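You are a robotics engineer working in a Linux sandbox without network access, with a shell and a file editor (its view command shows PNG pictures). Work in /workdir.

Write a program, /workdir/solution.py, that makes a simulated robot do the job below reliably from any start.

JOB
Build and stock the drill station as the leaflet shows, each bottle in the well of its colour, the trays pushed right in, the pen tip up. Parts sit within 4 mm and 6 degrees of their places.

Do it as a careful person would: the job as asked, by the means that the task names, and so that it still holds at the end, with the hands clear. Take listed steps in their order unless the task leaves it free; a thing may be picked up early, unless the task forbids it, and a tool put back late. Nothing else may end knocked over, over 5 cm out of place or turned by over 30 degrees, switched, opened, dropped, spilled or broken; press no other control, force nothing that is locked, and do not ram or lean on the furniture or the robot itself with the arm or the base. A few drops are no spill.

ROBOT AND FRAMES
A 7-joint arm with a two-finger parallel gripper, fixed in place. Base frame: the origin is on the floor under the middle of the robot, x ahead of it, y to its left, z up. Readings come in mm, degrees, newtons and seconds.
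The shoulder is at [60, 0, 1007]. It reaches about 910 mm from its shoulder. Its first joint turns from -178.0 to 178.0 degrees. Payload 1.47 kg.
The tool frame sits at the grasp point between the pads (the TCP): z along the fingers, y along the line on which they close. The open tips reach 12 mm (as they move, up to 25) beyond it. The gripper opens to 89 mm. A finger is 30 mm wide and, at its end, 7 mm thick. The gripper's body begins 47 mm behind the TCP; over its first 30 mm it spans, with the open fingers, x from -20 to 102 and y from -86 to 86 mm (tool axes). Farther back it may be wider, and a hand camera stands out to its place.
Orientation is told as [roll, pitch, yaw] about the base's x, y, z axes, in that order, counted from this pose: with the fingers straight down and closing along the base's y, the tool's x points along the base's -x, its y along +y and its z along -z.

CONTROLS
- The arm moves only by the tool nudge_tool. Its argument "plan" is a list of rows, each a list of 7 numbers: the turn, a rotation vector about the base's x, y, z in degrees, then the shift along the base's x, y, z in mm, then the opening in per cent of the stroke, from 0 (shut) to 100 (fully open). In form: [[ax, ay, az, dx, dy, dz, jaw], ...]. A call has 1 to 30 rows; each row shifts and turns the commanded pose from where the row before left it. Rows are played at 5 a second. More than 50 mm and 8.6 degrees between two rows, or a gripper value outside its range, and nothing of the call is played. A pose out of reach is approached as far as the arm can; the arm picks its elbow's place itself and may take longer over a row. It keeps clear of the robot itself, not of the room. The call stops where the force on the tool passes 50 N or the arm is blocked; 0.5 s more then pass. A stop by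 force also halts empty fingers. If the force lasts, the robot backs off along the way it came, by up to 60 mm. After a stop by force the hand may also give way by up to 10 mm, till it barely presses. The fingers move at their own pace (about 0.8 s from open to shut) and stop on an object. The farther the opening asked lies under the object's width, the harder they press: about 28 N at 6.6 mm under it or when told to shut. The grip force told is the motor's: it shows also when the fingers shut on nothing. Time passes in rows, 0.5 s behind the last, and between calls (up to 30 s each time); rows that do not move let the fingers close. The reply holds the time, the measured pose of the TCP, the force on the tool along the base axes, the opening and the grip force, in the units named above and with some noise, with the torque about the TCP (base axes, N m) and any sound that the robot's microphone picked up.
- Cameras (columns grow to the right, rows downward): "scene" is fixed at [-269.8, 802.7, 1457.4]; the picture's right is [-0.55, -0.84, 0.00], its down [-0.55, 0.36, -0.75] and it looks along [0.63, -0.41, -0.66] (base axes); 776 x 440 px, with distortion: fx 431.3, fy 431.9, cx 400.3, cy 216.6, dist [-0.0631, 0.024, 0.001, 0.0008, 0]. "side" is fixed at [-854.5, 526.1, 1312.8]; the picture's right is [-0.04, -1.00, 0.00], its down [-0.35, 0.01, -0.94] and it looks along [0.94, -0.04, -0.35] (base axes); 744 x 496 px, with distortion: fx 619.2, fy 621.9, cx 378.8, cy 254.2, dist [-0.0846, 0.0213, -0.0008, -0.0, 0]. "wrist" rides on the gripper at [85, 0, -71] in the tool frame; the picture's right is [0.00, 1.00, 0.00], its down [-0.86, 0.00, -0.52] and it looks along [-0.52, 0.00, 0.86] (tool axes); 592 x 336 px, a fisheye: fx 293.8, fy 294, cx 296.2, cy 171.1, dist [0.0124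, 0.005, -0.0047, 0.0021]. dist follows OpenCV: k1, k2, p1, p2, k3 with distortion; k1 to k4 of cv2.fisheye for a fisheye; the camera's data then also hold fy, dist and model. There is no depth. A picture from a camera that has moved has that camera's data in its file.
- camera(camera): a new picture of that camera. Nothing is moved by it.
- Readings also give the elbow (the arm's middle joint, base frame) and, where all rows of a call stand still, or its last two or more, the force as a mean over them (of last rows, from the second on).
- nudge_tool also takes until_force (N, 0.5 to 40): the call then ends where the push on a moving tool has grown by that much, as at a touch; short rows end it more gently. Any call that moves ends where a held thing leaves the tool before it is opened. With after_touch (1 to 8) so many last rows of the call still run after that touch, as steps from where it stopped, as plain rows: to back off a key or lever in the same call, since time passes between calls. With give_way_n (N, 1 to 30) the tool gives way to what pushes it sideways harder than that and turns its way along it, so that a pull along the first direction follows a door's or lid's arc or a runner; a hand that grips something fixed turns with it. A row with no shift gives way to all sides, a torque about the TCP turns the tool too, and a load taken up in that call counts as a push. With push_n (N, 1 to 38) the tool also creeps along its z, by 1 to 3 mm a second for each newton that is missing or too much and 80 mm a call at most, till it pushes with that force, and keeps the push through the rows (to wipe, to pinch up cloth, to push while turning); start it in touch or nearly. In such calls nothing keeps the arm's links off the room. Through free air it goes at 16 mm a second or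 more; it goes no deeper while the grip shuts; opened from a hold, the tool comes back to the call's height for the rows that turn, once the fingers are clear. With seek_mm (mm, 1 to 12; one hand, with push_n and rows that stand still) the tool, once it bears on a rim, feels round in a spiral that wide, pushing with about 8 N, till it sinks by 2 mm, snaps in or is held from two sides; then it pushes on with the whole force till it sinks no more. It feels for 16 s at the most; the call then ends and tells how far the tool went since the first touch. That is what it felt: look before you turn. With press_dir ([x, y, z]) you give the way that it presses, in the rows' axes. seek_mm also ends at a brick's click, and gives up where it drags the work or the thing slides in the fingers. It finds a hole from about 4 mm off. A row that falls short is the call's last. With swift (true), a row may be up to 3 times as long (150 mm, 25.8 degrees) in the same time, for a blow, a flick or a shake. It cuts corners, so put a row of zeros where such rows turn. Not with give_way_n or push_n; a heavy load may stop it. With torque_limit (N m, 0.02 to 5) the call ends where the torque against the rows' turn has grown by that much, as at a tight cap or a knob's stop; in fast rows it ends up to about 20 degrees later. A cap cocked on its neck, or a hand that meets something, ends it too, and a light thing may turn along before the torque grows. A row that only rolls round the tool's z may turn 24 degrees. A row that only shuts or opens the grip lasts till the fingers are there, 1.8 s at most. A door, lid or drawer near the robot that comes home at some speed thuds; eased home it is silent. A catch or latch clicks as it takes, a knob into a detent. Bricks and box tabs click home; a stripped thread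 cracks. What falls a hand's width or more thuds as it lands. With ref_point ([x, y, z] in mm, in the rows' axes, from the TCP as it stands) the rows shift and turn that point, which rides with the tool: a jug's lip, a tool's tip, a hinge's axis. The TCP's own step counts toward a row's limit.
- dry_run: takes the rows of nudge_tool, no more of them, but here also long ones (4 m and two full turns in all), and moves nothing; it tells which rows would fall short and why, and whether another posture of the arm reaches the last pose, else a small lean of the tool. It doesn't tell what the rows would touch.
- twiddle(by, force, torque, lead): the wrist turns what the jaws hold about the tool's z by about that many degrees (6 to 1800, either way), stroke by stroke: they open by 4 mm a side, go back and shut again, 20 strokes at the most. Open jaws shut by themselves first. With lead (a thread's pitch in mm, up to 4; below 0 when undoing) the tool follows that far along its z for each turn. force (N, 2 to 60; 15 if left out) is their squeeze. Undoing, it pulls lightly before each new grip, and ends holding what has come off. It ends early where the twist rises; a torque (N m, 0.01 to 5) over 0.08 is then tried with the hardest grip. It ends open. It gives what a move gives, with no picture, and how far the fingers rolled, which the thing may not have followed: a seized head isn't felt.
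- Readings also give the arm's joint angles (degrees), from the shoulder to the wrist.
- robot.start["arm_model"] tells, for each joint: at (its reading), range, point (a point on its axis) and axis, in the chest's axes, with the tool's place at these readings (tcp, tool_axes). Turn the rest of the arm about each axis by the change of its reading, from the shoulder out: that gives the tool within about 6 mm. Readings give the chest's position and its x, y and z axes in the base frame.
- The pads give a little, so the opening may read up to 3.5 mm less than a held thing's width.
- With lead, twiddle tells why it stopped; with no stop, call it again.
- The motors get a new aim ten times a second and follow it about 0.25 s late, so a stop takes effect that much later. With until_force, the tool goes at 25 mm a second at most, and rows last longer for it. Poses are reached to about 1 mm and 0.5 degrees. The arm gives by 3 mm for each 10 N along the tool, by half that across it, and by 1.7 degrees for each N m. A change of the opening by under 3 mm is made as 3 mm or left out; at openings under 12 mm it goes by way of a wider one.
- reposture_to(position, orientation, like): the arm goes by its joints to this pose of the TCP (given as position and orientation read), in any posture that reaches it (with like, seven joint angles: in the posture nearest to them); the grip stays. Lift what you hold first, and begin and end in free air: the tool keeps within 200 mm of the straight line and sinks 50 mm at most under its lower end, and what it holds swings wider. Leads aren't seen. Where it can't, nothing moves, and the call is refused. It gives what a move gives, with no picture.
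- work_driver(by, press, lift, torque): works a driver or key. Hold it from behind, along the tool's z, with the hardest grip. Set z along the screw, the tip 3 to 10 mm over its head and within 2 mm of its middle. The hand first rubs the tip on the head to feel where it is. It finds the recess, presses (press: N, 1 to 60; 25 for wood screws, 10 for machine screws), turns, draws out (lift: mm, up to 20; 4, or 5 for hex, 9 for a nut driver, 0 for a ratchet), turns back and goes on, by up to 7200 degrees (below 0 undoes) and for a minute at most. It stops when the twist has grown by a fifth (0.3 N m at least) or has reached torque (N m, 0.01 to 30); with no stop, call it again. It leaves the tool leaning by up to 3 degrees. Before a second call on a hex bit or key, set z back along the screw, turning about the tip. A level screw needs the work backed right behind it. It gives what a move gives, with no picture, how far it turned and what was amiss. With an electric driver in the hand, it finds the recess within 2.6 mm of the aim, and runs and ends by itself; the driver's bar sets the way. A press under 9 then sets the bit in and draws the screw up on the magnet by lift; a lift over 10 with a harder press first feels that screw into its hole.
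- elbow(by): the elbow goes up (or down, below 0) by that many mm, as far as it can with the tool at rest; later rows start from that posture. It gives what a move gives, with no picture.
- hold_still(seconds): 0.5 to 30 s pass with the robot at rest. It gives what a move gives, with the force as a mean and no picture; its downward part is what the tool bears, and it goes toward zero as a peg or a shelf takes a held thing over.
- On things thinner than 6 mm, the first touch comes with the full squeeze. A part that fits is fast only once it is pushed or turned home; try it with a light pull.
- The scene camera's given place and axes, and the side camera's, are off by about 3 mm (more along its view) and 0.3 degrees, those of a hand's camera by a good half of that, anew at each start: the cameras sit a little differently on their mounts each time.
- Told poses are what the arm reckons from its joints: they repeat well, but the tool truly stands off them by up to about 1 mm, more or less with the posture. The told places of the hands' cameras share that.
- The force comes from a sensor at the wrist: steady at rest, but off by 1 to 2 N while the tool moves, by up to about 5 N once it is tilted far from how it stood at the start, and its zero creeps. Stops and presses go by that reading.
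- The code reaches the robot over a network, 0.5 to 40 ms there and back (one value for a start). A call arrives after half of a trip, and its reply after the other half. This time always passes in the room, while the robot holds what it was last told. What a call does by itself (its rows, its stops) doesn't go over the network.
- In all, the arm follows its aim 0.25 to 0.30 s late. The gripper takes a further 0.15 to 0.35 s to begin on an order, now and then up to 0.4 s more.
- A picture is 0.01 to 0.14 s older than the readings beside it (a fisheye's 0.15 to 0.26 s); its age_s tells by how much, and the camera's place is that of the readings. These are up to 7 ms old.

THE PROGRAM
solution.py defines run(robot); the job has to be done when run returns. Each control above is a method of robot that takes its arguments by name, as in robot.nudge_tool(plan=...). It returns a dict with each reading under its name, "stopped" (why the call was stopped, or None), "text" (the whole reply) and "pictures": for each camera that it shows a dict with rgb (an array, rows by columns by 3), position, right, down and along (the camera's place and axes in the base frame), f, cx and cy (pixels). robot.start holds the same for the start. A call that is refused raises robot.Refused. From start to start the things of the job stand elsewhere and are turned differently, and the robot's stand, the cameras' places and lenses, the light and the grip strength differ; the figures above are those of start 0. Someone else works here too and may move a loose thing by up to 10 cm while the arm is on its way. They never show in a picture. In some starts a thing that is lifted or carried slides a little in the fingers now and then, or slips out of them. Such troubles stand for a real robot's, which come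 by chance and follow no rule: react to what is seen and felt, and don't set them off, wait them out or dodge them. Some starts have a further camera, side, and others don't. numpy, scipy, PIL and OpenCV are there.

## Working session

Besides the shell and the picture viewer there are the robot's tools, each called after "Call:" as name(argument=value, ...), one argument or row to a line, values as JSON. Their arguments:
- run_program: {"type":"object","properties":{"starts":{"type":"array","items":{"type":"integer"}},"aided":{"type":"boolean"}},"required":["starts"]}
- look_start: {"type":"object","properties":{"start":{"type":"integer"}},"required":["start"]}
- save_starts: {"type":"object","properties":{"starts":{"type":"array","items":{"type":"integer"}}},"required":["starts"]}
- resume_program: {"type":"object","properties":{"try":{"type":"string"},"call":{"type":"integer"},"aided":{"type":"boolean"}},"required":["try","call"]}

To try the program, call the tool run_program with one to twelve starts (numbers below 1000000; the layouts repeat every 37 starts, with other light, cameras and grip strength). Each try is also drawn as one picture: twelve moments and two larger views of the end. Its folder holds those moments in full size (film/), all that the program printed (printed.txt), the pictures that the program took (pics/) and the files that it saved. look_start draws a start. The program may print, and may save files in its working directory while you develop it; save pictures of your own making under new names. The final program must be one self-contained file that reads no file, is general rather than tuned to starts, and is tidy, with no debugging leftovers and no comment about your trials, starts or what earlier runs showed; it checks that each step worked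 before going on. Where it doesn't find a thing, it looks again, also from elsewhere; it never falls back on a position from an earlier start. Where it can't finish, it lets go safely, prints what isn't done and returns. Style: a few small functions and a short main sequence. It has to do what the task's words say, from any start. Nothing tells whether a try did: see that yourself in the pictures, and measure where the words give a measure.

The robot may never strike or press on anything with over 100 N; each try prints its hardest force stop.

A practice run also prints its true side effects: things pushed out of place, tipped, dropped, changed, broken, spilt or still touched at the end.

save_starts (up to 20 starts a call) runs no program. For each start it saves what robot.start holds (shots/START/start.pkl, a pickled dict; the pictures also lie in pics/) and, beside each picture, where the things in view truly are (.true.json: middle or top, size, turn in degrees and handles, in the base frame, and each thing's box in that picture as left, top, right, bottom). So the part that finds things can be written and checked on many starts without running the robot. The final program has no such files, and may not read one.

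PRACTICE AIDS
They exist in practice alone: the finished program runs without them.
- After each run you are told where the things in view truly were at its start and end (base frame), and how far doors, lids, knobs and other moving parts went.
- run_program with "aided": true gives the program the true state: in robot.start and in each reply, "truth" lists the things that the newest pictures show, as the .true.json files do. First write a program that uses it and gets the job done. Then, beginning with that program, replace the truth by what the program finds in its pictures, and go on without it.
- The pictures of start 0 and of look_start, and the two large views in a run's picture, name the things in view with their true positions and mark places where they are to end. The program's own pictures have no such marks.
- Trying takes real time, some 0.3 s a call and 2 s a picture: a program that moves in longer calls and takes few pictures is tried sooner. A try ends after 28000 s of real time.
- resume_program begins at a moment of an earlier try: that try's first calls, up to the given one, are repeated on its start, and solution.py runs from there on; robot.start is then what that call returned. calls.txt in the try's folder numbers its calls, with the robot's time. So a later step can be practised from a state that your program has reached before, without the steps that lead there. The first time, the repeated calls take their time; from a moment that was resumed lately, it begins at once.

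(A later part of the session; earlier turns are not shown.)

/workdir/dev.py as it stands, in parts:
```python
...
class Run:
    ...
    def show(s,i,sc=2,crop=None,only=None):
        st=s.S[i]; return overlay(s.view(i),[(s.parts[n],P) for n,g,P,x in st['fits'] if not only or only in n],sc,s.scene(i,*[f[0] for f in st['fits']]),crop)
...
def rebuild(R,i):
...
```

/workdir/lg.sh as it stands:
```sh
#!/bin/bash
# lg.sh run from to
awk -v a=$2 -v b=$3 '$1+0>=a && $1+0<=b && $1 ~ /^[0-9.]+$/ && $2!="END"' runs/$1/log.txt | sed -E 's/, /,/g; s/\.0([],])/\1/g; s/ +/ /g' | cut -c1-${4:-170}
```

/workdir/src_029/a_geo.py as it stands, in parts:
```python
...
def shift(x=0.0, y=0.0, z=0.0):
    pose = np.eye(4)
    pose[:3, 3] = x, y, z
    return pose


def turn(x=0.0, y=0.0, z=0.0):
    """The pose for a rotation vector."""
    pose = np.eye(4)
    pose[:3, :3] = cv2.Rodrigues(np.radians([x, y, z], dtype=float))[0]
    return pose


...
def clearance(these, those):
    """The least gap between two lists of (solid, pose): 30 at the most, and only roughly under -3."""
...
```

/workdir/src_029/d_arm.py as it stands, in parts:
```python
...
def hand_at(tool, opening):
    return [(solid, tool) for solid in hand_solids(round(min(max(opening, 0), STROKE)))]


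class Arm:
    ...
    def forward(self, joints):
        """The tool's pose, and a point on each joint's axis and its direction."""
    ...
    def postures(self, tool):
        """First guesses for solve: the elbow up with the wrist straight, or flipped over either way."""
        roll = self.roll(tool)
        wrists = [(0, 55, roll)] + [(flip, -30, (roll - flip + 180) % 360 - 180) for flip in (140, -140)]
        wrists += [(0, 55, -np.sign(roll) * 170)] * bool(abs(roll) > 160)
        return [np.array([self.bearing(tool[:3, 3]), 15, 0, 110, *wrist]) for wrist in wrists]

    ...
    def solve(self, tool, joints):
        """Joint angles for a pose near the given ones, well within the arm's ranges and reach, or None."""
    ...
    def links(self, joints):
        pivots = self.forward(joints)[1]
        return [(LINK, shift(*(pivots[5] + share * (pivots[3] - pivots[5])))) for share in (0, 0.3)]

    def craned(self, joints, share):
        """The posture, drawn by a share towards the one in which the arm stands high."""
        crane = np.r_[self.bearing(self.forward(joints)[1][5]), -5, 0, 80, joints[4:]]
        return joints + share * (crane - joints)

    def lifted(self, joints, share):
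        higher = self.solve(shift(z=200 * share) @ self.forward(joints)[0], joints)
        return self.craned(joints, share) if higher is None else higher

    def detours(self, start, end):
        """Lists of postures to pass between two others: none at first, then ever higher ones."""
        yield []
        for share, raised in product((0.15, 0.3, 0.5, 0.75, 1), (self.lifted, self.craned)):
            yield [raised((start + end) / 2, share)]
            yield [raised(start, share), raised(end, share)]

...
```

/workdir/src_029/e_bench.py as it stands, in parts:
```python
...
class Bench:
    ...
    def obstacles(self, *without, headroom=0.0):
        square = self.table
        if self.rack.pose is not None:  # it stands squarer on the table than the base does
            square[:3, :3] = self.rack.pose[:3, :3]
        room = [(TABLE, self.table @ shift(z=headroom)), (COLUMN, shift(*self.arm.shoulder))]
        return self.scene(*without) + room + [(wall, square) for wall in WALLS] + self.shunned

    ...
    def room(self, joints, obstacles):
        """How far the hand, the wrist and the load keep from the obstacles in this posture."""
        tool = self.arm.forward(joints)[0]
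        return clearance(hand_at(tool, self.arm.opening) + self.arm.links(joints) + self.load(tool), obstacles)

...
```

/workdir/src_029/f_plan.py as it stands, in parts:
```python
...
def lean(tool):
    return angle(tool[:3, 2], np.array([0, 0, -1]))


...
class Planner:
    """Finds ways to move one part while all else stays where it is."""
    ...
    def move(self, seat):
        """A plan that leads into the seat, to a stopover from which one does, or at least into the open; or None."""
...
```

Call:
run_program(
  starts=[200,201,202,203,204,205,206,207,208,209,212,213],
  aided=true,
)

```text
start 200: the program ran to its end; ended at 1138 s after 873 calls; force stops 0; side effects: none; picture: runs/030_start200/film.png
truly, at the start (base frame, mm): station base middle [421.0, 427.0, 751.0], turned -45.0 degrees; railed tower side middle [607.0, 298.0, 806.0], turned -45.0 degrees; railed tower side middle [649.0, 256.0, 806.0], turned -45.0 degrees; tower back middle [697.0, 209.0, 801.0], turned -45.0 degrees; tower roof middle [529.0, 185.0, 756.0], turned -45.0 degrees; blue tower tray middle [327.0, 615.0, 752.0], turned -44.0 degrees; pink tower tray middle [156.0, 566.0, 752.0], turned -44.0 degrees; yellow tower tray middle [264.0, 677.0, 752.0], turned -44.0 degrees; teal tower tray middle [245.0, 424.0, 750.0], turned 34.0 degrees; red drill bottle middle [91.0, 665.0, 771.0], turned -74.0 degrees; orange drill bottle middle [630.0, 29.0, 771.0], turned -98.0 degrees; yellow drill bottle middle [175.0, 803.0, 754.0], turned 41.0 degrees; green drill bottle middle [573.0, 99.0, 771.0], turned -45.0 degrees; teal drill bottle middle [75.0, 598.0, 771.0], turned -44.0 degrees; blue drill bottle middle [689.0, 106.0, 771.0], turned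 -30.0 degrees; purple drill bottle middle [619.0, 145.0, 771.0], turned -45.0 degrees
truly, at the end (base frame, mm): station base middle [421.0, 427.0, 751.0], turned -45.0 degrees; railed tower side middle [394.0, 443.0, 806.0], turned -45.0 degrees; railed tower side middle [437.0, 400.0, 806.0], turned 135.0 degrees; tower back middle [455.0, 460.0, 802.0], turned -45.0 degrees; tower roof middle [415.0, 421.0, 866.0], turned -44.0 degrees; blue tower tray middle [410.0, 414.0, 779.0], turned -45.0 degrees; pink tower tray middle [409.0, 415.0, 800.0], turned -45.0 degrees; yellow tower tray middle [409.0, 415.0, 821.0], turned -45.0 degrees; teal tower tray middle [409.0, 414.0, 842.0], turned -45.0 degrees; red drill bottle middle [337.0, 514.0, 771.0], turned -16.0 degrees; orange drill bottle middle [369.0, 482.0, 771.0], turned 20.0 degrees; yellow drill bottle middle [477.0, 376.0, 771.0], turned -56.0 degrees; green drill bottle middle [509.0, 344.0, 771.0], turned 69.0 degrees; teal drill bottle middle [305.0, 482.0, 771.0], turned -75.0 degrees; blue drill bottle middle [337.0, 450.0, 771.0], turned 12.0 degrees; purple drill bottle middle [445.0, 344.0, 771.0], turned 121.0 degrees
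not done: nothing

start 201: the program ran to its end; ended at 1800 s after 633 calls; force stops 0; side effects: none; picture: runs/030_start201/film.png
truly, at the start (base frame, mm): station base middle [473.0, -7.0, 751.0], turned -86.0 degrees; railed tower side middle [552.0, -214.0, 806.0], turned -91.0 degrees; railed tower side middle [550.0, -274.0, 806.0], turned -91.0 degrees; tower back middle [549.0, -341.0, 801.0], turned -91.0 degrees; tower roof middle [416.0, -235.0, 756.0], turned -91.0 degrees; blue tower tray middle [529.0, 205.0, 752.0], turned 112.0 degrees; pink tower tray middle [363.0, 295.0, 752.0], turned -90.0 degrees; yellow tower tray middle [518.0, 295.0, 752.0], turned -90.0 degrees; teal tower tray middle [333.0, 207.0, 752.0], turned 112.0 degrees; red drill bottle middle [364.0, 449.0, 754.0], turned 177.0 degrees; orange drill bottle middle [328.0, -451.0, 754.0], turned -4.0 degrees; yellow drill bottle middle [566.0, 446.0, 754.0], turned 178.0 degrees; green drill bottle middle [339.0, -343.0, 771.0], turned -105.0 degrees; teal drill bottle middle [330.0, 375.0, 771.0], turned -90.0 degrees; blue drill bottle middle [423.0, -399.0, 771.0], turned -26.0 degrees; purple drill bottle middle [449.0, -328.0, 771.0], turned -91.0 degrees
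truly, at the end (base frame, mm): station base middle [473.0, -7.0, 751.0], turned -86.0 degrees; railed tower side middle [552.0, -214.0, 806.0], turned -91.0 degrees; railed tower side middle [550.0, -274.0, 806.0], turned -91.0 degrees; tower back middle [549.0, -341.0, 801.0], turned -91.0 degrees; tower roof middle [416.0, -235.0, 756.0], turned -91.0 degrees; blue tower tray middle [529.0, 205.0, 752.0], turned 112.0 degrees; pink tower tray middle [363.0, 295.0, 752.0], turned -90.0 degrees; yellow tower tray middle [518.0, 295.0, 752.0], turned -90.0 degrees; teal tower tray middle [333.0, 207.0, 752.0], turned 112.0 degrees; red drill bottle middle [367.0, -43.0, 754.0], turned -85.0 degrees; orange drill bottle middle [328.0, -451.0, 754.0], turned -4.0 degrees; yellow drill bottle middle [566.0, 446.0, 754.0], turned 178.0 degrees; green drill bottle middle [339.0, -343.0, 771.0], turned -105.0 degrees; teal drill bottle middle [330.0, 375.0, 771.0], turned -90.0 degrees; blue drill bottle middle [423.0, -399.0, 771.0], turned -26.0 degrees; purple drill bottle middle [449.0, -328.0, 771.0], turned -91.0 degrees
the red bottle slipped out of the fingers
the red bottle slipped out of the fingers
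the arm finds no way
the arm finds no way
the arm finds no way
the arm finds no way
the arm finds no way
the arm finds no way
the arm finds no way
the arm finds no way
the arm finds no way
the arm finds no way
the arm finds no way
the arm finds no way
the arm finds no way
the arm finds no way
the arm finds no way
the arm finds no way
the arm finds no way
the arm finds no way
the arm finds no way
the arm finds no way
the arm finds no way
the arm finds no way
the arm finds no way
the arm finds no way
the arm finds no way
the arm finds no way
the arm finds no way
giving up at the red bottle
not done: red bottle, orange bottle, yellow bottle, green bottle, teal bottle, blue bottle, purple bottle, pink bottle, left side, right side, back, roof, blue tray, pink tray, yellow tray, teal tray, pen, wax pot

start 202: the program ran to its end; ended at 1133 s after 906 calls; force stops 0; side effects: none; picture: runs/030_start202/film.png
truly, at the start (base frame, mm): station base middle [395.0, 390.0, 751.0], turned -44.0 degrees; railed tower side middle [573.0, 273.0, 806.0], turned -46.0 degrees; railed tower side middle [615.0, 229.0, 806.0], turned -46.0 degrees; tower back middle [661.0, 181.0, 801.0], turned -46.0 degrees; tower roof middle [493.0, 162.0, 756.0], turned -46.0 degrees; blue tower tray middle [273.0, 569.0, 752.0], turned 154.0 degrees; pink tower tray middle [101.0, 532.0, 752.0], turned -46.0 degrees; yellow tower tray middle [213.0, 639.0, 752.0], turned -46.0 degrees; teal tower tray middle [162.0, 469.0, 752.0], turned -46.0 degrees; red drill bottle middle [120.0, 627.0, 771.0], turned 44.0 degrees; orange drill bottle middle [577.0, 30.0, 771.0], turned -46.0 degrees; yellow drill bottle middle [174.0, 712.0, 771.0], turned -46.0 degrees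; green drill bottle middle [534.0, 74.0, 771.0], turned -46.0 degrees; teal drill bottle middle [22.0, 567.0, 771.0], turned -46.0 degrees; blue drill bottle middle [654.0, 64.0, 771.0], turned -35.0 degrees; purple drill bottle middle [581.0, 119.0, 771.0], turned -46.0 degrees
truly, at the end (base frame, mm): station base middle [395.0, 390.0, 751.0], turned -44.0 degrees; railed tower side middle [368.0, 405.0, 806.0], turned -44.0 degrees; railed tower side middle [411.0, 364.0, 806.0], turned 136.0 degrees; tower back middle [426.0, 423.0, 801.0], turned -44.0 degrees; tower roof middle [390.0, 385.0, 866.0], turned -44.0 degrees; blue tower tray middle [383.0, 377.0, 779.0], turned -44.0 degrees; pink tower tray middle [382.0, 377.0, 800.0], turned -44.0 degrees; yellow tower tray middle [381.0, 377.0, 821.0], turned -44.0 degrees; teal tower tray middle [382.0, 378.0, 842.0], turned -44.0 degrees; red drill bottle middle [310.0, 476.0, 771.0], turned 42.0 degrees; orange drill bottle middle [342.0, 444.0, 771.0], turned 60.0 degrees; yellow drill bottle middle [451.0, 339.0, 771.0], turned -51.0 degrees; green drill bottle middle [483.0, 308.0, 771.0], turned 27.0 degrees; teal drill bottle middle [278.0, 443.0, 771.0], turned -76.0 degrees; blue drill bottle middle [310.0, 412.0, 771.0], turned 23.0 degrees; purple drill bottle middle [420.0, 307.0, 771.0], turned 30.0 degrees
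the red bottle is not where it was
not done: nothing

start 203: the program ran to its end; ended at 1110 s after 910 calls; force stops 0; side effects: none; picture: runs/030_start203/film.png
truly, at the start (base frame, mm): station base middle [384.0, 371.0, 751.0], turned -39.0 degrees; railed tower side middle [565.0, 262.0, 806.0], turned -44.0 degrees; railed tower side middle [608.0, 220.0, 806.0], turned -44.0 degrees; tower back middle [656.0, 173.0, 801.0], turned -44.0 degrees; tower roof middle [489.0, 147.0, 756.0], turned -44.0 degrees; blue tower tray middle [259.0, 564.0, 752.0], turned -45.0 degrees; pink tower tray middle [87.0, 517.0, 752.0], turned -45.0 degrees; yellow tower tray middle [197.0, 626.0, 752.0], turned -45.0 degrees; teal tower tray middle [145.0, 366.0, 750.0], turned -69.0 degrees; red drill bottle middle [57.0, 600.0, 771.0], turned -45.0 degrees; orange drill bottle middle [579.0, -22.0, 771.0], turned -54.0 degrees; yellow drill bottle middle [156.0, 698.0, 771.0], turned -45.0 degrees; green drill bottle middle [479.0, 38.0, 771.0], turned 98.0 degrees; teal drill bottle middle [7.0, 550.0, 771.0], turned -45.0 degrees; blue drill bottle middle [647.0, 43.0, 771.0], turned 152.0 degrees; purple drill bottle middle [579.0, 108.0, 771.0], turned -44.0 degrees
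truly, at the end (base frame, mm): station base middle [384.0, 371.0, 751.0], turned -39.0 degrees; railed tower side middle [356.0, 384.0, 806.0], turned -39.0 degrees; railed tower side middle [402.0, 346.0, 807.0], turned 141.0 degrees; tower back middle [413.0, 406.0, 802.0], turned -39.0 degrees; tower roof middle [379.0, 365.0, 866.0], turned -39.0 degrees; blue tower tray middle [372.0, 358.0, 779.0], turned -39.0 degrees; pink tower tray middle [372.0, 358.0, 800.0], turned -39.0 degrees; yellow tower tray middle [373.0, 358.0, 821.0], turned -39.0 degrees; teal tower tray middle [374.0, 357.0, 842.0], turned -39.0 degrees; red drill bottle middle [292.0, 448.0, 771.0], turned -58.0 degrees; orange drill bottle middle [327.0, 420.0, 771.0], turned 21.0 degrees; yellow drill bottle middle [443.0, 325.0, 771.0], turned -89.0 degrees; green drill bottle middle [480.0, 297.0, 771.0], turned 170.0 degrees; teal drill bottle middle [263.0, 414.0, 771.0], turned -75.0 degrees; blue drill bottle middle [298.0, 385.0, 771.0], turned -57.0 degrees; purple drill bottle middle [416.0, 290.0, 771.0], turned 55.0 degrees
the roof slipped out of the fingers
the yellow tray slipped out of the fingers
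not done: nothing

start 204: the program ran to its end; ended at 1104 s after 881 calls; force stops 0; side effects: none; picture: runs/030_start204/film.png
truly, at the start (base frame, mm): station base middle [450.0, 283.0, 751.0], turned -44.0 degrees; railed tower side middle [642.0, 192.0, 806.0], turned -45.0 degrees; railed tower side middle [684.0, 150.0, 806.0], turned -45.0 degrees; tower back middle [732.0, 103.0, 801.0], turned -45.0 degrees; tower roof middle [564.0, 79.0, 756.0], turned -45.0 degrees; blue tower tray middle [311.0, 476.0, 752.0], turned -44.0 degrees; pink tower tray middle [139.0, 427.0, 752.0], turned -44.0 degrees; yellow tower tray middle [248.0, 537.0, 752.0], turned -44.0 degrees; teal tower tray middle [221.0, 330.0, 752.0], turned -48.0 degrees; red drill bottle middle [99.0, 538.0, 771.0], turned -66.0 degrees; orange drill bottle middle [622.0, -107.0, 771.0], turned -138.0 degrees; yellow drill bottle middle [193.0, 586.0, 771.0], turned -135.0 degrees; green drill bottle middle [566.0, -33.0, 771.0], turned 95.0 degrees; teal drill bottle middle [59.0, 459.0, 771.0], turned -44.0 degrees; blue drill bottle middle [698.0, -5.0, 771.0], turned -45.0 degrees; purple drill bottle middle [641.0, 34.0, 771.0], turned 54.0 degrees
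truly, at the end (base frame, mm): station base middle [450.0, 283.0, 751.0], turned -44.0 degrees; railed tower side middle [423.0, 299.0, 806.0], turned -44.0 degrees; railed tower side middle [466.0, 257.0, 806.0], turned 136.0 degrees; tower back middle [482.0, 316.0, 801.0], turned 136.0 degrees; tower roof middle [445.0, 278.0, 866.0], turned -45.0 degrees; blue tower tray middle [437.0, 271.0, 779.0], turned -44.0 degrees; pink tower tray middle [437.0, 270.0, 800.0], turned -44.0 degrees; yellow tower tray middle [437.0, 270.0, 821.0], turned -44.0 degrees; teal tower tray middle [437.0, 270.0, 842.0], turned -44.0 degrees; red drill bottle middle [365.0, 370.0, 771.0], turned -152.0 degrees; orange drill bottle middle [397.0, 337.0, 771.0], turned -136.0 degrees; yellow drill bottle middle [506.0, 231.0, 771.0], turned 166.0 degrees; green drill bottle middle [538.0, 200.0, 771.0], turned 68.0 degrees; teal drill bottle middle [334.0, 337.0, 771.0], turned -77.0 degrees; blue drill bottle middle [366.0, 305.0, 771.0], turned 32.0 degrees; purple drill bottle middle [475.0, 199.0, 771.0], turned -24.0 degrees
the back does not go in
the yellow tray does not go in
the yellow tray has shifted in the fingers
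not done: nothing

start 205: the program ran to its end; ended at 1187 s after 911 calls; force stops 0; side effects: none; picture: runs/030_start205/film.png
truly, at the start (base frame, mm): station base middle [354.0, 417.0, 751.0], turned -45.0 degrees; railed tower side middle [532.0, 305.0, 806.0], turned -42.0 degrees; railed tower side middle [577.0, 265.0, 806.0], turned -42.0 degrees; tower back middle [627.0, 220.0, 801.0], turned -42.0 degrees; tower roof middle [427.0, 168.0, 756.0], turned 55.0 degrees; blue tower tray middle [216.0, 589.0, 752.0], turned -40.0 degrees; pink tower tray middle [49.0, 481.0, 752.0], turned -47.0 degrees; yellow tower tray middle [149.0, 645.0, 752.0], turned -40.0 degrees; teal tower tray middle [144.0, 417.0, 751.0], turned -127.0 degrees; red drill bottle middle [31.0, 592.0, 771.0], turned -99.0 degrees; orange drill bottle middle [538.0, -5.0, 771.0], turned -75.0 degrees; yellow drill bottle middle [56.0, 709.0, 771.0], turned 3.0 degrees; green drill bottle middle [521.0, 134.0, 771.0], turned 41.0 degrees; teal drill bottle middle [-34.0, 553.0, 771.0], turned -40.0 degrees; blue drill bottle middle [660.0, 89.0, 754.0], turned -126.0 degrees; purple drill bottle middle [561.0, 180.0, 771.0], turned 10.0 degrees
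truly, at the end (base frame, mm): station base middle [354.0, 417.0, 751.0], turned -45.0 degrees; railed tower side middle [327.0, 433.0, 806.0], turned -45.0 degrees; railed tower side middle [370.0, 390.0, 806.0], turned 135.0 degrees; tower back middle [385.0, 449.0, 801.0], turned -45.0 degrees; tower roof middle [347.0, 412.0, 866.0], turned 135.0 degrees; blue tower tray middle [342.0, 404.0, 779.0], turned -45.0 degrees; pink tower tray middle [341.0, 405.0, 800.0], turned -45.0 degrees; yellow tower tray middle [341.0, 404.0, 821.0], turned -45.0 degrees; teal tower tray middle [341.0, 404.0, 842.0], turned -45.0 degrees; red drill bottle middle [269.0, 504.0, 771.0], turned -132.0 degrees; orange drill bottle middle [301.0, 473.0, 771.0], turned -5.0 degrees; yellow drill bottle middle [409.0, 365.0, 771.0], turned -116.0 degrees; green drill bottle middle [441.0, 334.0, 771.0], turned 92.0 degrees; teal drill bottle middle [238.0, 472.0, 771.0], turned -71.0 degrees; blue drill bottle middle [270.0, 440.0, 771.0], turned 80.0 degrees; purple drill bottle middle [377.0, 333.0, 771.0], turned 154.0 degrees
not done: nothing

start 206: the program ran to its end; ended at 1171 s after 922 calls; force stops 0; side effects: none; picture: runs/030_start206/film.png
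truly, at the start (base frame, mm): station base middle [428.0, 348.0, 751.0], turned -42.0 degrees; railed tower side middle [607.0, 228.0, 806.0], turned -45.0 degrees; railed tower side middle [649.0, 185.0, 806.0], turned -45.0 degrees; tower back middle [697.0, 138.0, 801.0], turned -45.0 degrees; tower roof middle [529.0, 115.0, 756.0], turned -45.0 degrees; blue tower tray middle [291.0, 511.0, 752.0], turned -48.0 degrees; pink tower tray middle [117.0, 474.0, 752.0], turned -48.0 degrees; yellow tower tray middle [253.0, 602.0, 752.0], turned -45.0 degrees; teal tower tray middle [166.0, 359.0, 752.0], turned 18.0 degrees; red drill bottle middle [94.0, 543.0, 771.0], turned -80.0 degrees; orange drill bottle middle [580.0, -69.0, 771.0], turned 27.0 degrees; yellow drill bottle middle [175.0, 735.0, 754.0], turned 45.0 degrees; green drill bottle middle [573.0, 28.0, 771.0], turned -45.0 degrees; teal drill bottle middle [55.0, 508.0, 771.0], turned 141.0 degrees; blue drill bottle middle [671.0, 36.0, 771.0], turned 146.0 degrees; purple drill bottle middle [619.0, 74.0, 771.0], turned -45.0 degrees
truly, at the end (base frame, mm): station base middle [428.0, 348.0, 751.0], turned -42.0 degrees; railed tower side middle [445.0, 323.0, 806.0], turned 138.0 degrees; railed tower side middle [401.0, 363.0, 806.0], turned -42.0 degrees; tower back middle [459.0, 382.0, 802.0], turned -42.0 degrees; tower roof middle [423.0, 343.0, 866.0], turned -42.0 degrees; blue tower tray middle [416.0, 336.0, 779.0], turned -42.0 degrees; pink tower tray middle [415.0, 336.0, 800.0], turned -42.0 degrees; yellow tower tray middle [416.0, 335.0, 821.0], turned -42.0 degrees; teal tower tray middle [416.0, 336.0, 842.0], turned -42.0 degrees; red drill bottle middle [340.0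, 431.0, 771.0], turned -23.0 degrees; orange drill bottle middle [374.0, 400.0, 771.0], turned 113.0 degrees; yellow drill bottle middle [486.0, 298.0, 771.0], turned -30.0 degrees; green drill bottle middle [520.0, 269.0, 771.0], turned 31.0 degrees; teal drill bottle middle [310.0, 398.0, 771.0], turned 114.0 degrees; blue drill bottle middle [343.0, 367.0, 771.0], turned -158.0 degrees; purple drill bottle middle [456.0, 265.0, 771.0], turned -6.0 degrees
not done: nothing

start 207: the program ran to its end; ended at 1171 s after 895 calls; force stops 0; side effects: none; picture: runs/030_start207/film.png
truly, at the start (base frame, mm): station base middle [437.0, 485.0, 751.0], turned -46.0 degrees; railed tower side middle [607.0, 369.0, 806.0], turned -45.0 degrees; railed tower side middle [649.0, 327.0, 806.0], turned -45.0 degrees; tower back middle [697.0, 279.0, 801.0], turned -45.0 degrees; tower roof middle [529.0, 256.0, 756.0], turned -45.0 degrees; blue tower tray middle [290.0, 675.0, 752.0], turned -38.0 degrees; pink tower tray middle [86.0, 584.0, 752.0], turned 145.0 degrees; yellow tower tray middle [220.0, 729.0, 752.0], turned -38.0 degrees; teal tower tray middle [184.0, 510.0, 752.0], turned -18.0 degrees; red drill bottle middle [60.0, 693.0, 771.0], turned 18.0 degrees; orange drill bottle middle [583.0, 76.0, 771.0], turned 134.0 degrees; yellow drill bottle middle [171.0, 795.0, 771.0], turned -38.0 degrees; green drill bottle middle [608.0, 167.0, 771.0], turned -47.0 degrees; teal drill bottle middle [42.0, 629.0, 771.0], turned -38.0 degrees; blue drill bottle middle [716.0, 137.0, 754.0], turned -142.0 degrees; purple drill bottle middle [639.0, 250.0, 771.0], turned -98.0 degrees
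truly, at the end (base frame, mm): station base middle [437.0, 485.0, 751.0], turned -46.0 degrees; railed tower side middle [411.0, 502.0, 806.0], turned -46.0 degrees; railed tower side middle [453.0, 458.0, 806.0], turned 134.0 degrees; tower back middle [470.0, 517.0, 801.0], turned -46.0 degrees; tower roof middle [432.0, 480.0, 866.0], turned -46.0 degrees; blue tower tray middle [424.0, 473.0, 779.0], turned -46.0 degrees; pink tower tray middle [424.0, 472.0, 800.0], turned -46.0 degrees; yellow tower tray middle [423.0, 473.0, 821.0], turned -46.0 degrees; teal tower tray middle [423.0, 473.0, 842.0], turned -46.0 degrees; red drill bottle middle [355.0, 573.0, 771.0], turned -104.0 degrees; orange drill bottle middle [386.0, 541.0, 771.0], turned 108.0 degrees; yellow drill bottle middle [492.0, 432.0, 771.0], turned -158.0 degrees; green drill bottle middle [523.0, 400.0, 771.0], turned 31.0 degrees; teal drill bottle middle [322.0, 543.0, 771.0], turned -71.0 degrees; blue drill bottle middle [353.0, 510.0, 771.0], turned -34.0 degrees; purple drill bottle middle [460.0, 401.0, 771.0], turned 84.0 degrees
not done: nothing

start 208: the program ran to its end; ended at 1691 s after 937 calls; force stops 0; side effects: none; picture: runs/030_start208/film.png
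truly, at the start (base frame, mm): station base middle [424.0, 488.0, 751.0], turned -45.0 degrees; railed tower side middle [597.0, 381.0, 806.0], turned -44.0 degrees; railed tower side middle [641.0, 340.0, 806.0], turned -44.0 degrees; tower back middle [689.0, 293.0, 801.0], turned -44.0 degrees; tower roof middle [522.0, 266.0, 756.0], turned -44.0 degrees; blue tower tray middle [299.0, 634.0, 752.0], turned 133.0 degrees; pink tower tray middle [94.0, 601.0, 752.0], turned -48.0 degrees; yellow tower tray middle [209.0, 705.0, 752.0], turned -48.0 degrees; teal tower tray middle [153.0, 535.0, 752.0], turned -48.0 degrees; red drill bottle middle [68.0, 685.0, 771.0], turned -48.0 degrees; orange drill bottle middle [591.0, 81.0, 771.0], turned -97.0 degrees; yellow drill bottle middle [168.0, 801.0, 771.0], turned -20.0 degrees; green drill bottle middle [499.0, 161.0, 771.0], turned -25.0 degrees; teal drill bottle middle [20.0, 666.0, 771.0], turned -42.0 degrees; blue drill bottle middle [687.0, 196.0, 771.0], turned -95.0 degrees; purple drill bottle middle [612.0, 228.0, 771.0], turned -44.0 degrees
truly, at the end (base frame, mm): station base middle [424.0, 488.0, 751.0], turned -45.0 degrees; railed tower side middle [440.0, 461.0, 806.0], turned 135.0 degrees; railed tower side middle [397.0, 504.0, 806.0], turned -45.0 degrees; tower back middle [738.0, 381.0, 746.0], turned -44.0 degrees; tower roof middle [522.0, 267.0, 756.0], turned -44.0 degrees; blue tower tray middle [299.0, 634.0, 752.0], turned 133.0 degrees; pink tower tray middle [94.0, 601.0, 752.0], turned -48.0 degrees; yellow tower tray middle [209.0, 705.0, 752.0], turned -48.0 degrees; teal tower tray middle [153.0, 535.0, 752.0], turned -48.0 degrees; red drill bottle middle [339.0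, 575.0, 771.0], turned -107.0 degrees; orange drill bottle middle [372.0, 543.0, 771.0], turned -114.0 degrees; yellow drill bottle middle [480.0, 436.0, 771.0], turned -140.0 degrees; green drill bottle middle [511.0, 404.0, 771.0], turned -83.0 degrees; teal drill bottle middle [309.0, 543.0, 771.0], turned 17.0 degrees; blue drill bottle middle [341.0, 511.0, 771.0], turned -55.0 degrees; purple drill bottle middle [448.0, 404.0, 771.0], turned -15.0 degrees
the red bottle is not where it was
the back slipped out of the fingers
the fingers cannot get at the back
the fingers cannot get at the back
the fingers cannot get at the back
the fingers cannot get at the back
the fingers cannot get at the back
the fingers cannot get at the back
the fingers cannot get at the back
the fingers cannot get at the back
the fingers cannot get at the back
the fingers cannot get at the back
the fingers cannot get at the back
the fingers cannot get at the back
the fingers cannot get at the back
the fingers cannot get at the back
the fingers cannot get at the back
the fingers cannot get at the back
the fingers cannot get at the back
the fingers cannot get at the back
the fingers cannot get at the back
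the fingers cannot get at the back
the fingers cannot get at the back
giving up at the back
not done: back, roof, blue tray, pink tray, yellow tray, teal tray, pen, wax pot

start 209: the program ran to its end; ended at 1388 s after 1031 calls; force stops 0; side effects: none; picture: runs/030_start209/film.png
truly, at the start (base frame, mm): station base middle [403.0, 385.0, 751.0], turned -49.0 degrees; railed tower side middle [571.0, 263.0, 806.0], turned -45.0 degrees; railed tower side middle [614.0, 221.0, 806.0], turned -45.0 degrees; tower back middle [661.0, 173.0, 801.0], turned -45.0 degrees; tower roof middle [494.0, 150.0, 756.0], turned -45.0 degrees; blue tower tray middle [255.0, 548.0, 752.0], turned -45.0 degrees; pink tower tray middle [83.0, 501.0, 752.0], turned -45.0 degrees; yellow tower tray middle [193.0, 610.0, 752.0], turned -45.0 degrees; teal tower tray middle [139.0, 421.0, 752.0], turned 162.0 degrees; red drill bottle middle [18.0, 649.0, 754.0], turned -139.0 degrees; orange drill bottle middle [631.0, -18.0, 754.0], turned -132.0 degrees; yellow drill bottle middle [159.0, 661.0, 771.0], turned 17.0 degrees; green drill bottle middle [527.0, 73.0, 771.0], turned -125.0 degrees; teal drill bottle middle [-43.0, 588.0, 754.0], turned 45.0 degrees; blue drill bottle middle [627.0, 66.0, 771.0], turned -45.0 degrees; purple drill bottle middle [583.0, 110.0, 771.0], turned -45.0 degrees
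truly, at the end (base frame, mm): station base middle [403.0, 385.0, 751.0], turned -49.0 degrees; railed tower side middle [377.0, 403.0, 806.0], turned -49.0 degrees; railed tower side middle [417.0, 357.0, 806.0], turned 131.0 degrees; tower back middle [437.0, 414.0, 802.0], turned -49.0 degrees; tower roof middle [397.0, 380.0, 866.0], turned -49.0 degrees; blue tower tray middle [390.0, 373.0, 779.0], turned -49.0 degrees; pink tower tray middle [389.0, 374.0, 800.0], turned -49.0 degrees; yellow tower tray middle [389.0, 372.0, 821.0], turned -49.0 degrees; teal tower tray middle [390.0, 373.0, 842.0], turned -49.0 degrees; red drill bottle middle [325.0, 478.0, 771.0], turned 96.0 degrees; orange drill bottle middle [355.0, 443.0, 771.0], turned 76.0 degrees; yellow drill bottle middle [454.0, 328.0, 771.0], turned -25.0 degrees; green drill bottle middle [484.0, 295.0, 771.0], turned -75.0 degrees; teal drill bottle middle [291.0, 449.0, 771.0], turned -61.0 degrees; blue drill bottle middle [321.0, 414.0, 771.0], turned -21.0 degrees; purple drill bottle middle [420.0, 299.0, 771.0], turned 47.0 degrees
the pink bottle is not where it was
not done: nothing

start 212: the program ran to its end; ended at 1195 s after 971 calls; force stops 0; side effects: none; picture: runs/030_start212/film.png
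truly, at the start (base frame, mm): station base middle [389.0, 380.0, 751.0], turned -55.0 degrees; railed tower side middle [573.0, 270.0, 806.0], turned -43.0 degrees; railed tower side middle [617.0, 229.0, 806.0], turned -43.0 degrees; tower back middle [666.0, 183.0, 801.0], turned -43.0 degrees; tower roof middle [499.0, 155.0, 756.0], turned -43.0 degrees; blue tower tray middle [255.0, 548.0, 752.0], turned -45.0 degrees; pink tower tray middle [83.0, 501.0, 752.0], turned -45.0 degrees; yellow tower tray middle [219.0, 617.0, 752.0], turned -48.0 degrees; teal tower tray middle [146.0, 438.0, 752.0], turned -45.0 degrees; red drill bottle middle [33.0, 669.0, 754.0], turned -145.0 degrees; orange drill bottle middle [591.0, 27.0, 771.0], turned -43.0 degrees; yellow drill bottle middle [162.0, 712.0, 771.0], turned -153.0 degrees; green drill bottle middle [546.0, 70.0, 771.0], turned -43.0 degrees; teal drill bottle middle [-1.0, 555.0, 771.0], turned 112.0 degrees; blue drill bottle middle [660.0, 56.0, 771.0], turned 89.0 degrees; purple drill bottle middle [590.0, 117.0, 771.0], turned -43.0 degrees
truly, at the end (base frame, mm): station base middle [389.0, 380.0, 751.0], turned -55.0 degrees; railed tower side middle [400.0, 351.0, 806.0], turned 125.0 degrees; railed tower side middle [366.0, 401.0, 806.0], turned -55.0 degrees; tower back middle [426.0, 407.0, 802.0], turned -55.0 degrees; tower roof middle [383.0, 376.0, 866.0], turned -55.0 degrees; blue tower tray middle [375.0, 370.0, 779.0], turned -55.0 degrees; pink tower tray middle [374.0, 369.0, 800.0], turned -55.0 degrees; yellow tower tray middle [375.0, 371.0, 821.0], turned -55.0 degrees; teal tower tray middle [374.0, 371.0, 842.0], turned -55.0 degrees; red drill bottle middle [322.0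, 481.0, 771.0], turned 177.0 degrees; orange drill bottle middle [348.0, 444.0, 771.0], turned -72.0 degrees; yellow drill bottle middle [434.0, 319.0, 771.0], turned 75.0 degrees; green drill bottle middle [459.0, 282.0, 771.0], turned 4.0 degrees; teal drill bottle middle [285.0, 455.0, 771.0], turned 50.0 degrees; blue drill bottle middle [310.0, 419.0, 771.0], turned -135.0 degrees; purple drill bottle middle [397.0, 293.0, 771.0], turned 32.0 degrees
the yellow tray is not where it was
the teal tray slipped out of the fingers
not done: nothing

start 213: the program ran to its end; ended at 1407 s after 1077 calls; force stops 0; side effects: none; picture: runs/030_start213/film.png
truly, at the start (base frame, mm): station base middle [415.0, 323.0, 751.0], turned -40.0 degrees; railed tower side middle [607.0, 228.0, 806.0], turned -45.0 degrees; railed tower side middle [649.0, 185.0, 806.0], turned -45.0 degrees; tower back middle [697.0, 138.0, 801.0], turned -45.0 degrees; tower roof middle [529.0, 115.0, 756.0], turned -45.0 degrees; blue tower tray middle [284.0, 520.0, 752.0], turned -41.0 degrees; pink tower tray middle [115.0, 462.0, 752.0], turned -41.0 degrees; yellow tower tray middle [208.0, 580.0, 752.0], turned 136.0 degrees; teal tower tray middle [187.0, 328.0, 751.0], turned -175.0 degrees; red drill bottle middle [-6.0, 557.0, 754.0], turned -125.0 degrees; orange drill bottle middle [624.0, -93.0, 754.0], turned -118.0 degrees; yellow drill bottle middle [132.0, 643.0, 771.0], turned -71.0 degrees; green drill bottle middle [581.0, 47.0, 771.0], turned -120.0 degrees; teal drill bottle middle [34.0, 490.0, 771.0], turned -41.0 degrees; blue drill bottle middle [700.0, 51.0, 771.0], turned 53.0 degrees; purple drill bottle middle [619.0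, 74.0, 771.0], turned -45.0 degrees
truly, at the end (base frame, mm): station base middle [415.0, 323.0, 751.0], turned -40.0 degrees; railed tower side middle [387.0, 336.0, 806.0], turned -40.0 degrees; railed tower side middle [433.0, 298.0, 806.0], turned 140.0 degrees; tower back middle [444.0, 358.0, 802.0], turned 140.0 degrees; tower roof middle [410.0, 317.0, 866.0], turned 140.0 degrees; blue tower tray middle [403.0, 310.0, 779.0], turned -40.0 degrees; pink tower tray middle [404.0, 309.0, 800.0], turned -40.0 degrees; yellow tower tray middle [404.0, 310.0, 821.0], turned -39.0 degrees; teal tower tray middle [403.0, 310.0, 842.0], turned -40.0 degrees; red drill bottle middle [324.0, 402.0, 771.0], turned -96.0 degrees; orange drill bottle middle [358.0, 374.0, 771.0], turned 84.0 degrees; yellow drill bottle middle [475.0, 276.0, 771.0], turned -42.0 degrees; green drill bottle middle [509.0, 247.0, 771.0], turned -15.0 degrees; teal drill bottle middle [295.0, 368.0, 771.0], turned -70.0 degrees; blue drill bottle middle [329.0, 339.0, 771.0], turned 104.0 degrees; purple drill bottle middle [446.0, 241.0, 771.0], turned 56.0 degrees
the orange bottle has shifted in the fingers
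the back has shifted in the fingers
the fingers met something at the yellow tray
the fingers met something at the yellow tray
the yellow tray has shifted in the fingers
not done: nothing
```

```bash
cd /workdir && grep -E "SETBACK|RAKE|PLAN|search|ONWARD" runs/030_start201/log.txt | awk '$1>45' | cut -c1-190 | head -24; echo; grep -E "SETBACK|RAKE|PLAN|search|ONWARD" runs/030_start208/log.txt | awk '$1>600' | cut -c1-150 | head -40
```

```text
  98.4 SETBACK the red bottle slipped out of the fingers
 113.1  search red bottle 3 ([-464.9, -48.2, -7.7], 'yaw -230 tilt 90.0 score 0.55')
 113.1 PLAN red bottle PARK[30.0, -133.0, -8.0]up0.0 lean 0/0 cost 3.9 w 28.6 [53.0, 31.0, -0.0, 92.0, -0.0, 56.0, 9.0] [-8.0, -18.0, 0.0, 155.0, 0.0, 43.0, -12.0]
 168.7 SETBACK the red bottle slipped out of the fingers
 182.7  search red bottle 3 ([-486.5, -22.7, -7.7], 'yaw -224 tilt 90.0 score 0.52')
 182.7 PLAN red bottle PARK[30.0, -133.0, -8.0]up0.0 lean 0/0 cost 9.6 w 28.6 [13.0, 60.0, 67.0, 78.0, -55.0, 77.0, -150.0] [67.0, -58.0, -72.0, 150.0, -58.0, 71.0, -147.0]
 214.6 SETBACK no free way
 217.1 SETBACK no free way
 219.7 SETBACK no free way
 222.6 SETBACK the arm finds no way
 239.7  search red bottle 3 ([-486.4, -22.9, -7.7], 'yaw -224 tilt 90.0 score 0.51')
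 239.7 PLAN red bottle PARK[30.0, -133.0, -8.0]up0.0 lean 0/0 cost 9.6 w 28.6 [13.0, 60.0, 67.0, 78.0, -55.0, 77.0, -150.0] [67.0, -58.0, -72.0, 150.0, -58.0, 71.0, -147.0]
 271.5 SETBACK no free way
 273.9 SETBACK no free way
 276.4 SETBACK no free way
 279.0 SETBACK the arm finds no way
 296.9  search red bottle 3 ([-486.3, -23.0, -7.7], 'yaw -224 tilt 90.0 score 0.48')
 296.9 PLAN red bottle PARK[30.0, -133.0, -8.0]up0.0 lean 0/0 cost 9.6 w 28.6 [13.0, 60.0, 67.0, 78.0, -55.0, 77.0, -150.0] [67.0, -58.0, -72.0, 150.0, -58.0, 71.0, -147.0]
 328.5 SETBACK no free way
 330.9 SETBACK no free way
 333.4 SETBACK no free way
 335.8 SETBACK the arm finds no way
 352.8  search red bottle 3 ([-486.3, -22.9, -7.7], 'yaw -224 tilt 90.0 score 0.50')
 352.8 PLAN red bottle PARK[30.0, -133.0, -8.0]up0.0 lean 0/0 cost 9.6 w 28.6 [13.0, 60.0, 67.0, 78.0, -54.0, 77.0, -150.0] [67.0, -58.0, -72.0, 150.0, -58.0, 71.0, -147.0]

 638.1 PLAN back  lean 0/0 cost 8.8 w 6.0 [25.0, 54.0, -0.0, 43.0, 0.0, 83.0, -111.0] [53.0, 40.0, -0.0, 55.0, 0.0, 85.0, -82.0]
 662.9 SETBACK the back slipped out of the fingers
 674.7  search back 3 ([314.9, 66.3, 12.1], 'yaw 1 tilt 108.8 score 0.72')
 674.7 PLAN none back
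 674.7 RAKE back [292.7, 55.8, 46.5] 1.2 [-28.3, 28.3, 0.0]
 731.7  search back 3 ([315.3, 67.9, 10.0], 'yaw 0 tilt 107.4 score 0.68')
 731.7 PLAN none back
 731.7 RAKE back [295.3, 54.2, 44.1] 1.2 [-38.6, 10.4, 0.0]
 794.7  search back 3 ([301.1, 77.7, 8.2], 'yaw -1 tilt 106.5 score 0.75')
 794.7 PLAN none back
 794.7 RAKE back [279.9, 64.9, 41.7] 1.2 [-38.6, 10.4, 0.0]
 856.8  search back 3 ([278.0, 82.9, 5.7], 'yaw 3 tilt 105.5 score 0.72')
 856.8 PLAN none back
 856.8 RAKE back [268.2, 72.4, 39.3] 1.2 [-10.3, 38.6, 0.0]
 915.5  search back 3 ([277.9, 84.4, 5.2], 'yaw 2 tilt 105.3 score 0.76')
 915.5 PLAN none back
 915.5 RAKE back [287.3, 68.2, 38.8] 1.2 [4.7, 4.7, -0.0]
 960.2  search back 3 ([282.8, 89.7, 4.1], 'yaw 3 tilt 104.5 score 0.74')
 960.2 PLAN none back
 960.2 RAKE back [292.2, 73.4, 37.5] 1.2 [28.3, 28.3, -0.0]
1020.2  search back 3 ([271.9, 31.0, -0.7], 'yaw 1 tilt 90.1 score 0.46')
1062.0  search back 3 ([256.6, 67.5, -19.0], 'yaw -227 tilt 90.0 score 0.92')
1062.0 PLAN none back
1062.0 SETBACK the fingers cannot get at the back
1083.0  search back 3 ([298.0, 103.0, 1.3], 'yaw 3 tilt 102.6 score 0.74')
1083.0 PLAN none back
1083.0 RAKE back [301.9, 67.9, 29.1] 1.2 [23.6, 23.6, -0.0]
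1144.0  search back 3 ([272.1, 24.2, 1.9], 'yaw -0 tilt 91.6 score 0.13')
1185.3  search back 3 ([256.6, 68.3, -19.0], 'yaw -206 tilt 90.0 score 0.95')
1185.3 PLAN none back
1185.3 SETBACK the fingers cannot get at the back
1205.7  search back 3 ([298.7, 104.9, 1.0], 'yaw 6 tilt 102.3 score 0.71')
1247.5  search back 3 ([298.2, 105.0, 1.5], 'yaw -0 tilt 102.9 score 0.70')
1247.5 PLAN none back
1247.5 RAKE back [283.4, 88.5, 31.4] 1.2 [-4.7, -4.7, 0.0]
1307.6  search back 3 ([298.2, 106.5, -13.1], 'yaw 2 tilt 93.6 score 0.86')
1307.6 PLAN none back
1307.6 SETBACK the fingers cannot get at the back
1327.9  search back 3 ([298.4, 106.3, -13.0], 'yaw 5 tilt 93.6 score 0.86')
1327.9 PLAN none back
```

```bash
cd /workdir && ./lg.sh 030_start201 182 224 150 | grep -v " fit " | tail -22; tail -3 runs/030_start201/log.txt | cut -c1-150; python - <<'E'
from dev import *
R=Run('030_start208'); n=len(R.S); print(n,len(R.files))
ims=[R.show(i,1) for i in (n-3,n-1)]
i=[k for k in range(60,n) if R.S[k]['why']=='look' and R.S[k]['poses']['back'] is None][0]; print(i)
ims+=[R.show(k,1) for k in (i,i+2)]
cv2.imwrite('a.png',np.vstack([np.hstack(ims[2:]),np.hstack(ims[:2])])[...,::-1])
E
```

```text
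 182.7 search red bottle 3 ([-486.5,-22.7,-7.7],'yaw -224 tilt 90.0 score 0.52')
 182.7 PLAN red bottle PARK[30,-133,-8]up0.0 lean 0/0 cost 9.6 w 28.6 [13,60,67,78,-55,77,-150] [67,-58,-72,150,-58,71,-147]
 214.6 grip 44.6 -> 44.9 0.1 F [0.1,-0.1,-0.3]
 214.6 SETBACK no free way
 217.1 glide [-455,-12.1,262] err [0.6,-0.2,-0.1] [0.2,0.1,0.1] F [0.4,-0.1,-0.4] w 44.9 J0,126 
 217.1 SETBACK no free way
 219.7 glide [-455.8,-12.1,342] err [-0.2,-0.1,-0.1] [0.2,0.1,0.1] F [0.5,-0.2,-0.1] w 44.9 J0,126 
 219.7 SETBACK no free way
 222.6 TEXT out of reach,approached as far as the arm can: row 4 (row 4: the arm is stretched; short by 14.0 mm and 0.0 degrees)
 222.6 glide [-455.7,-12.3,408.1] err [-0.1,-0.3,-14] [0.1,0,0.1] F [0.6,-0.1,-0.4] w 44.9 J0,126 
 222.6 SETBACK the arm finds no way
 223.8 grip 54.9 -> 55.0 0.2 F [0.6,-0.1,-0.4]
1800.1 END wax pot [231.4, -158.8, -16.0]
1800.1 END pen [398.7, 46.4, -0.2]
1800.1 BASE [473.2, -7.7, 761.7]
162 162
66
```

View /workdir/a.png

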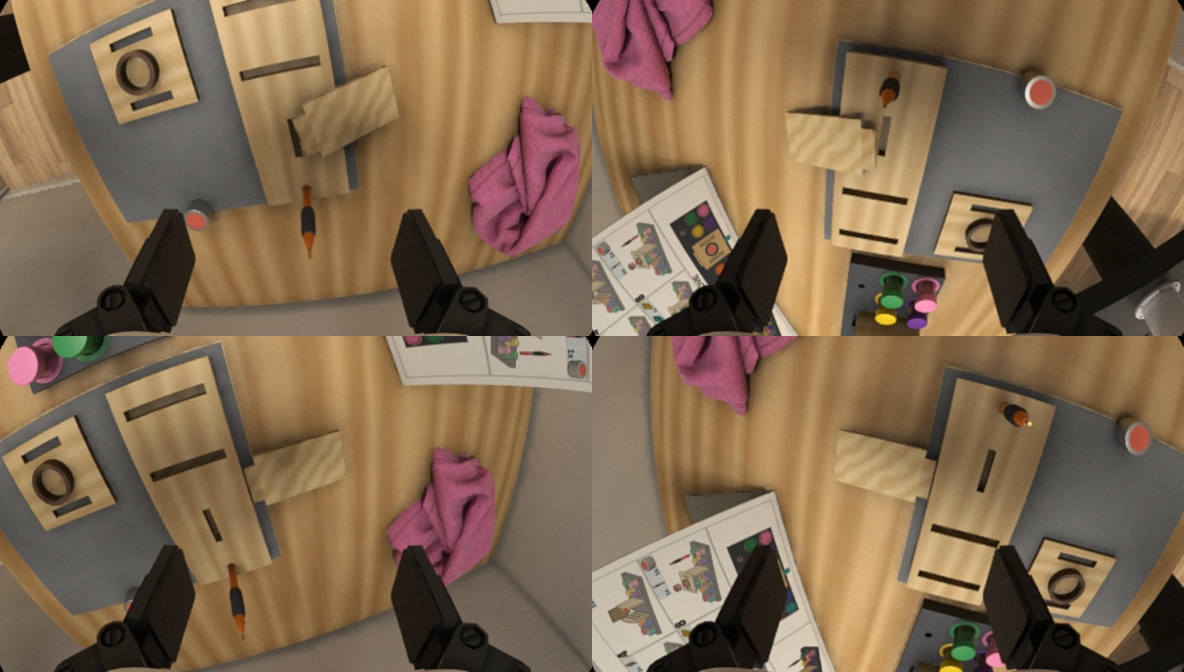

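```bash
cd /workdir && cat > t65.py <<'E'
from dev import *
R=Run('030_start201')
i=[k for k in range(12,len(R.S)) if R.S[k]['why']=='look'][5]
bench,N,SE=rebuild(R,i); p=N['red bottle']; arm=bench.arm
p.pose=bench.base.pose@shift(-486.5,-22.7,-7.7)@turn(z=-224)@turn(y=90)
pl=Planner(bench,p).move(SE[p.name]); print(pl.cost,pl.start.round(),pl.end.round(),[(round(c,1),j.round()) for c,j in pl.taking.postures])
tool=R.S[i]['tool']; arm.tool=tool; arm.joints=arm.solve(tool,arm.postures(tool)[0]); arm.opening=44.6; print(arm.joints.round(), bench.headroom)
obs=bench.obstacles(headroom=bench.headroom)
print(bench.room(arm.joints,obs),bench.room(pl.start,obs))
for d in list(arm.detours(arm.joints,pl.start))[::3]:
    legs=list(zip([arm.joints]+d,d+[pl.start]))
    print([[round(bench.room(j,obs)) for j in np.linspace(a,b,8)] for a,b in legs])
j=(arm.joints+pl.start)/2; t=arm.forward(j)[0]; print(t[:3,3])
print([(k,round(clearance(hand_at(t,44)+arm.links(j),[o]))) for k,o in enumerate(obs) if clearance(hand_at(t,44)+arm.links(j),[o])<20],len(obs))
E
python t65.py
```

```text
9.557317168189106 [  13.   60.   67.   78.  -54.   77. -150.] [  67.  -58.  -72.  150.  -58.   71. -147.] [(np.float64(2.6), array([  13.,   60.,   67.,   78.,  -54.,   77., -150.])), (np.float64(3.3), array([ 95.,  66., -75.,  77.,  63.,  82., 153.]))]
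[ 55.  10.  -0. 117.  -1.  34. -28.] 58.4
24.350275439704433 21.825664596831984
[[24, -2, -1, 19, 10, 3, 3, 22]]
[[24, 9, -3, -8, -6, 1, 10, 2], [2, 1, -1, -2, 0, 2, 9, 22]]
[[24, 24, 24, 23, 23, 24, 24, 24], [24, -8, -9, 8, -2, -15, -8, 22], [22, 21, 20, 19, 19, 20, 21, 22]]
[[24, 8, -5, -8, -5, 5, 16, 13], [13, 12, 9, 7, 4, 6, 12, 22]]
[[24, 17, 12, 9, 8, 9, 9, 12], [12, -4, -7, 15, 25, 30, 30, 30], [30, 26, 19, 15, 13, 14, 17, 22]]
[[24, 11, 1, -3, 1, 10, 23, 30], [30, 4, -9, -14, -10, -2, 5, 22]]
[[24, 19, 15, 13, 13, 15, 19, 24], [24, -25, -7, -17, -25, -31, -15, 22], [22, 14, 8, 4, 3, 5, 12, 22]]
[355.245474   509.3313902  838.88031881]
[(51, 16), (53, 14)] 55
```

```bash
cd /workdir && cat >> t65.py <<'E'
print('---')
def level(start,end,share):
    ends=[arm.forward(j)[0][:3,3] for j in (start,end)]
    out=[]
    for joints,point in zip(np.linspace(start,end,6)[1:-1],np.linspace(*ends,6)[1:-1]):
        tool=arm.forward(joints)[0]; tool[:3,3]=point+(0,0,200*share)
        j=arm.solve(tool,joints); out.append(arm.craned(joints,share) if j is None else j); print(j is not None and j.round(),end=' ')
    return out
for share in (0.15,0.3,0.5):
    for d in (level(arm.joints,pl.start,share),[arm.lifted(j,share) for j in np.linspace(arm.joints,pl.start,6)[1:-1]]):
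        legs=list(zip([arm.joints]+d,d+[pl.start]))
        print(share,[min(round(bench.room(j,obs)) for j in np.linspace(a,b,8)) for a,b in legs])
for j in np.linspace(arm.joints,pl.start,6):
    t=arm.forward(j)[0]; print(t[:3,3].round(),round(lean(t)),[(k,round(clearance(hand_at(t,44)+arm.links(j),[o]))) for k,o in enumerate(obs) if clearance(hand_at(t,44)+arm.links(j),[o])<20])
print((inv(bench.base.pose)@obs[-1][1])[:3,3],(inv(bench.base.pose)@obs[-2][1])[:3,3])
E
python t65.py | sed -n '/---/,$p'
```

```text
---
[ 43.  16.  13. 102.  -9.  52. -59.] [ 33.  26.  28.  91. -18.  63. -86.] [  25.   37.   42.   83.  -29.   71. -112.] [  18.   47.   55.   78.  -40.   76. -133.] 0.15 [5, 6, 27, 19, 17]
0.15 [-5, -5, 8, 2, 2]
[ 43.  15.  14.  98.  -8.  57. -59.] [ 33.  25.  28.  87. -18.  68. -87.] [  25.   36.   42.   79.  -28.   75. -112.] [  19.   46.   56.   75.  -39.   80. -134.] 0.3 [4, 7, 27, 19, 17]
0.3 [-5, -5, 8, 2, 2]
[ 43.  14.  15.  93.  -8.  63. -60.] [ 33.  25.  30.  82. -17.  74. -88.] [  26.   35.   43.   74.  -27.   81. -114.] [  21.   44.   57.   69.  -38.   85. -136.] 0.5 [2, 6, 27, 19, 16]
0.5 [-5, -5, 8, 2, 2]
[394. 472. 942.] 20 []
[371. 491. 887.] 11 [(53, -5)]
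[357. 504. 850.] 6 [(53, 16)]
[359. 514. 834.] 4 [(51, 10), (53, 8)]
[386. 519. 839.] 3 [(51, 16), (53, 2)]
[443. 507. 857.] 0 []
[ 0.00000000e+00  1.13686838e-13 -2.20000000e+01] [ 0.00000000e+00  1.13686838e-13 -2.20000000e+01]
```

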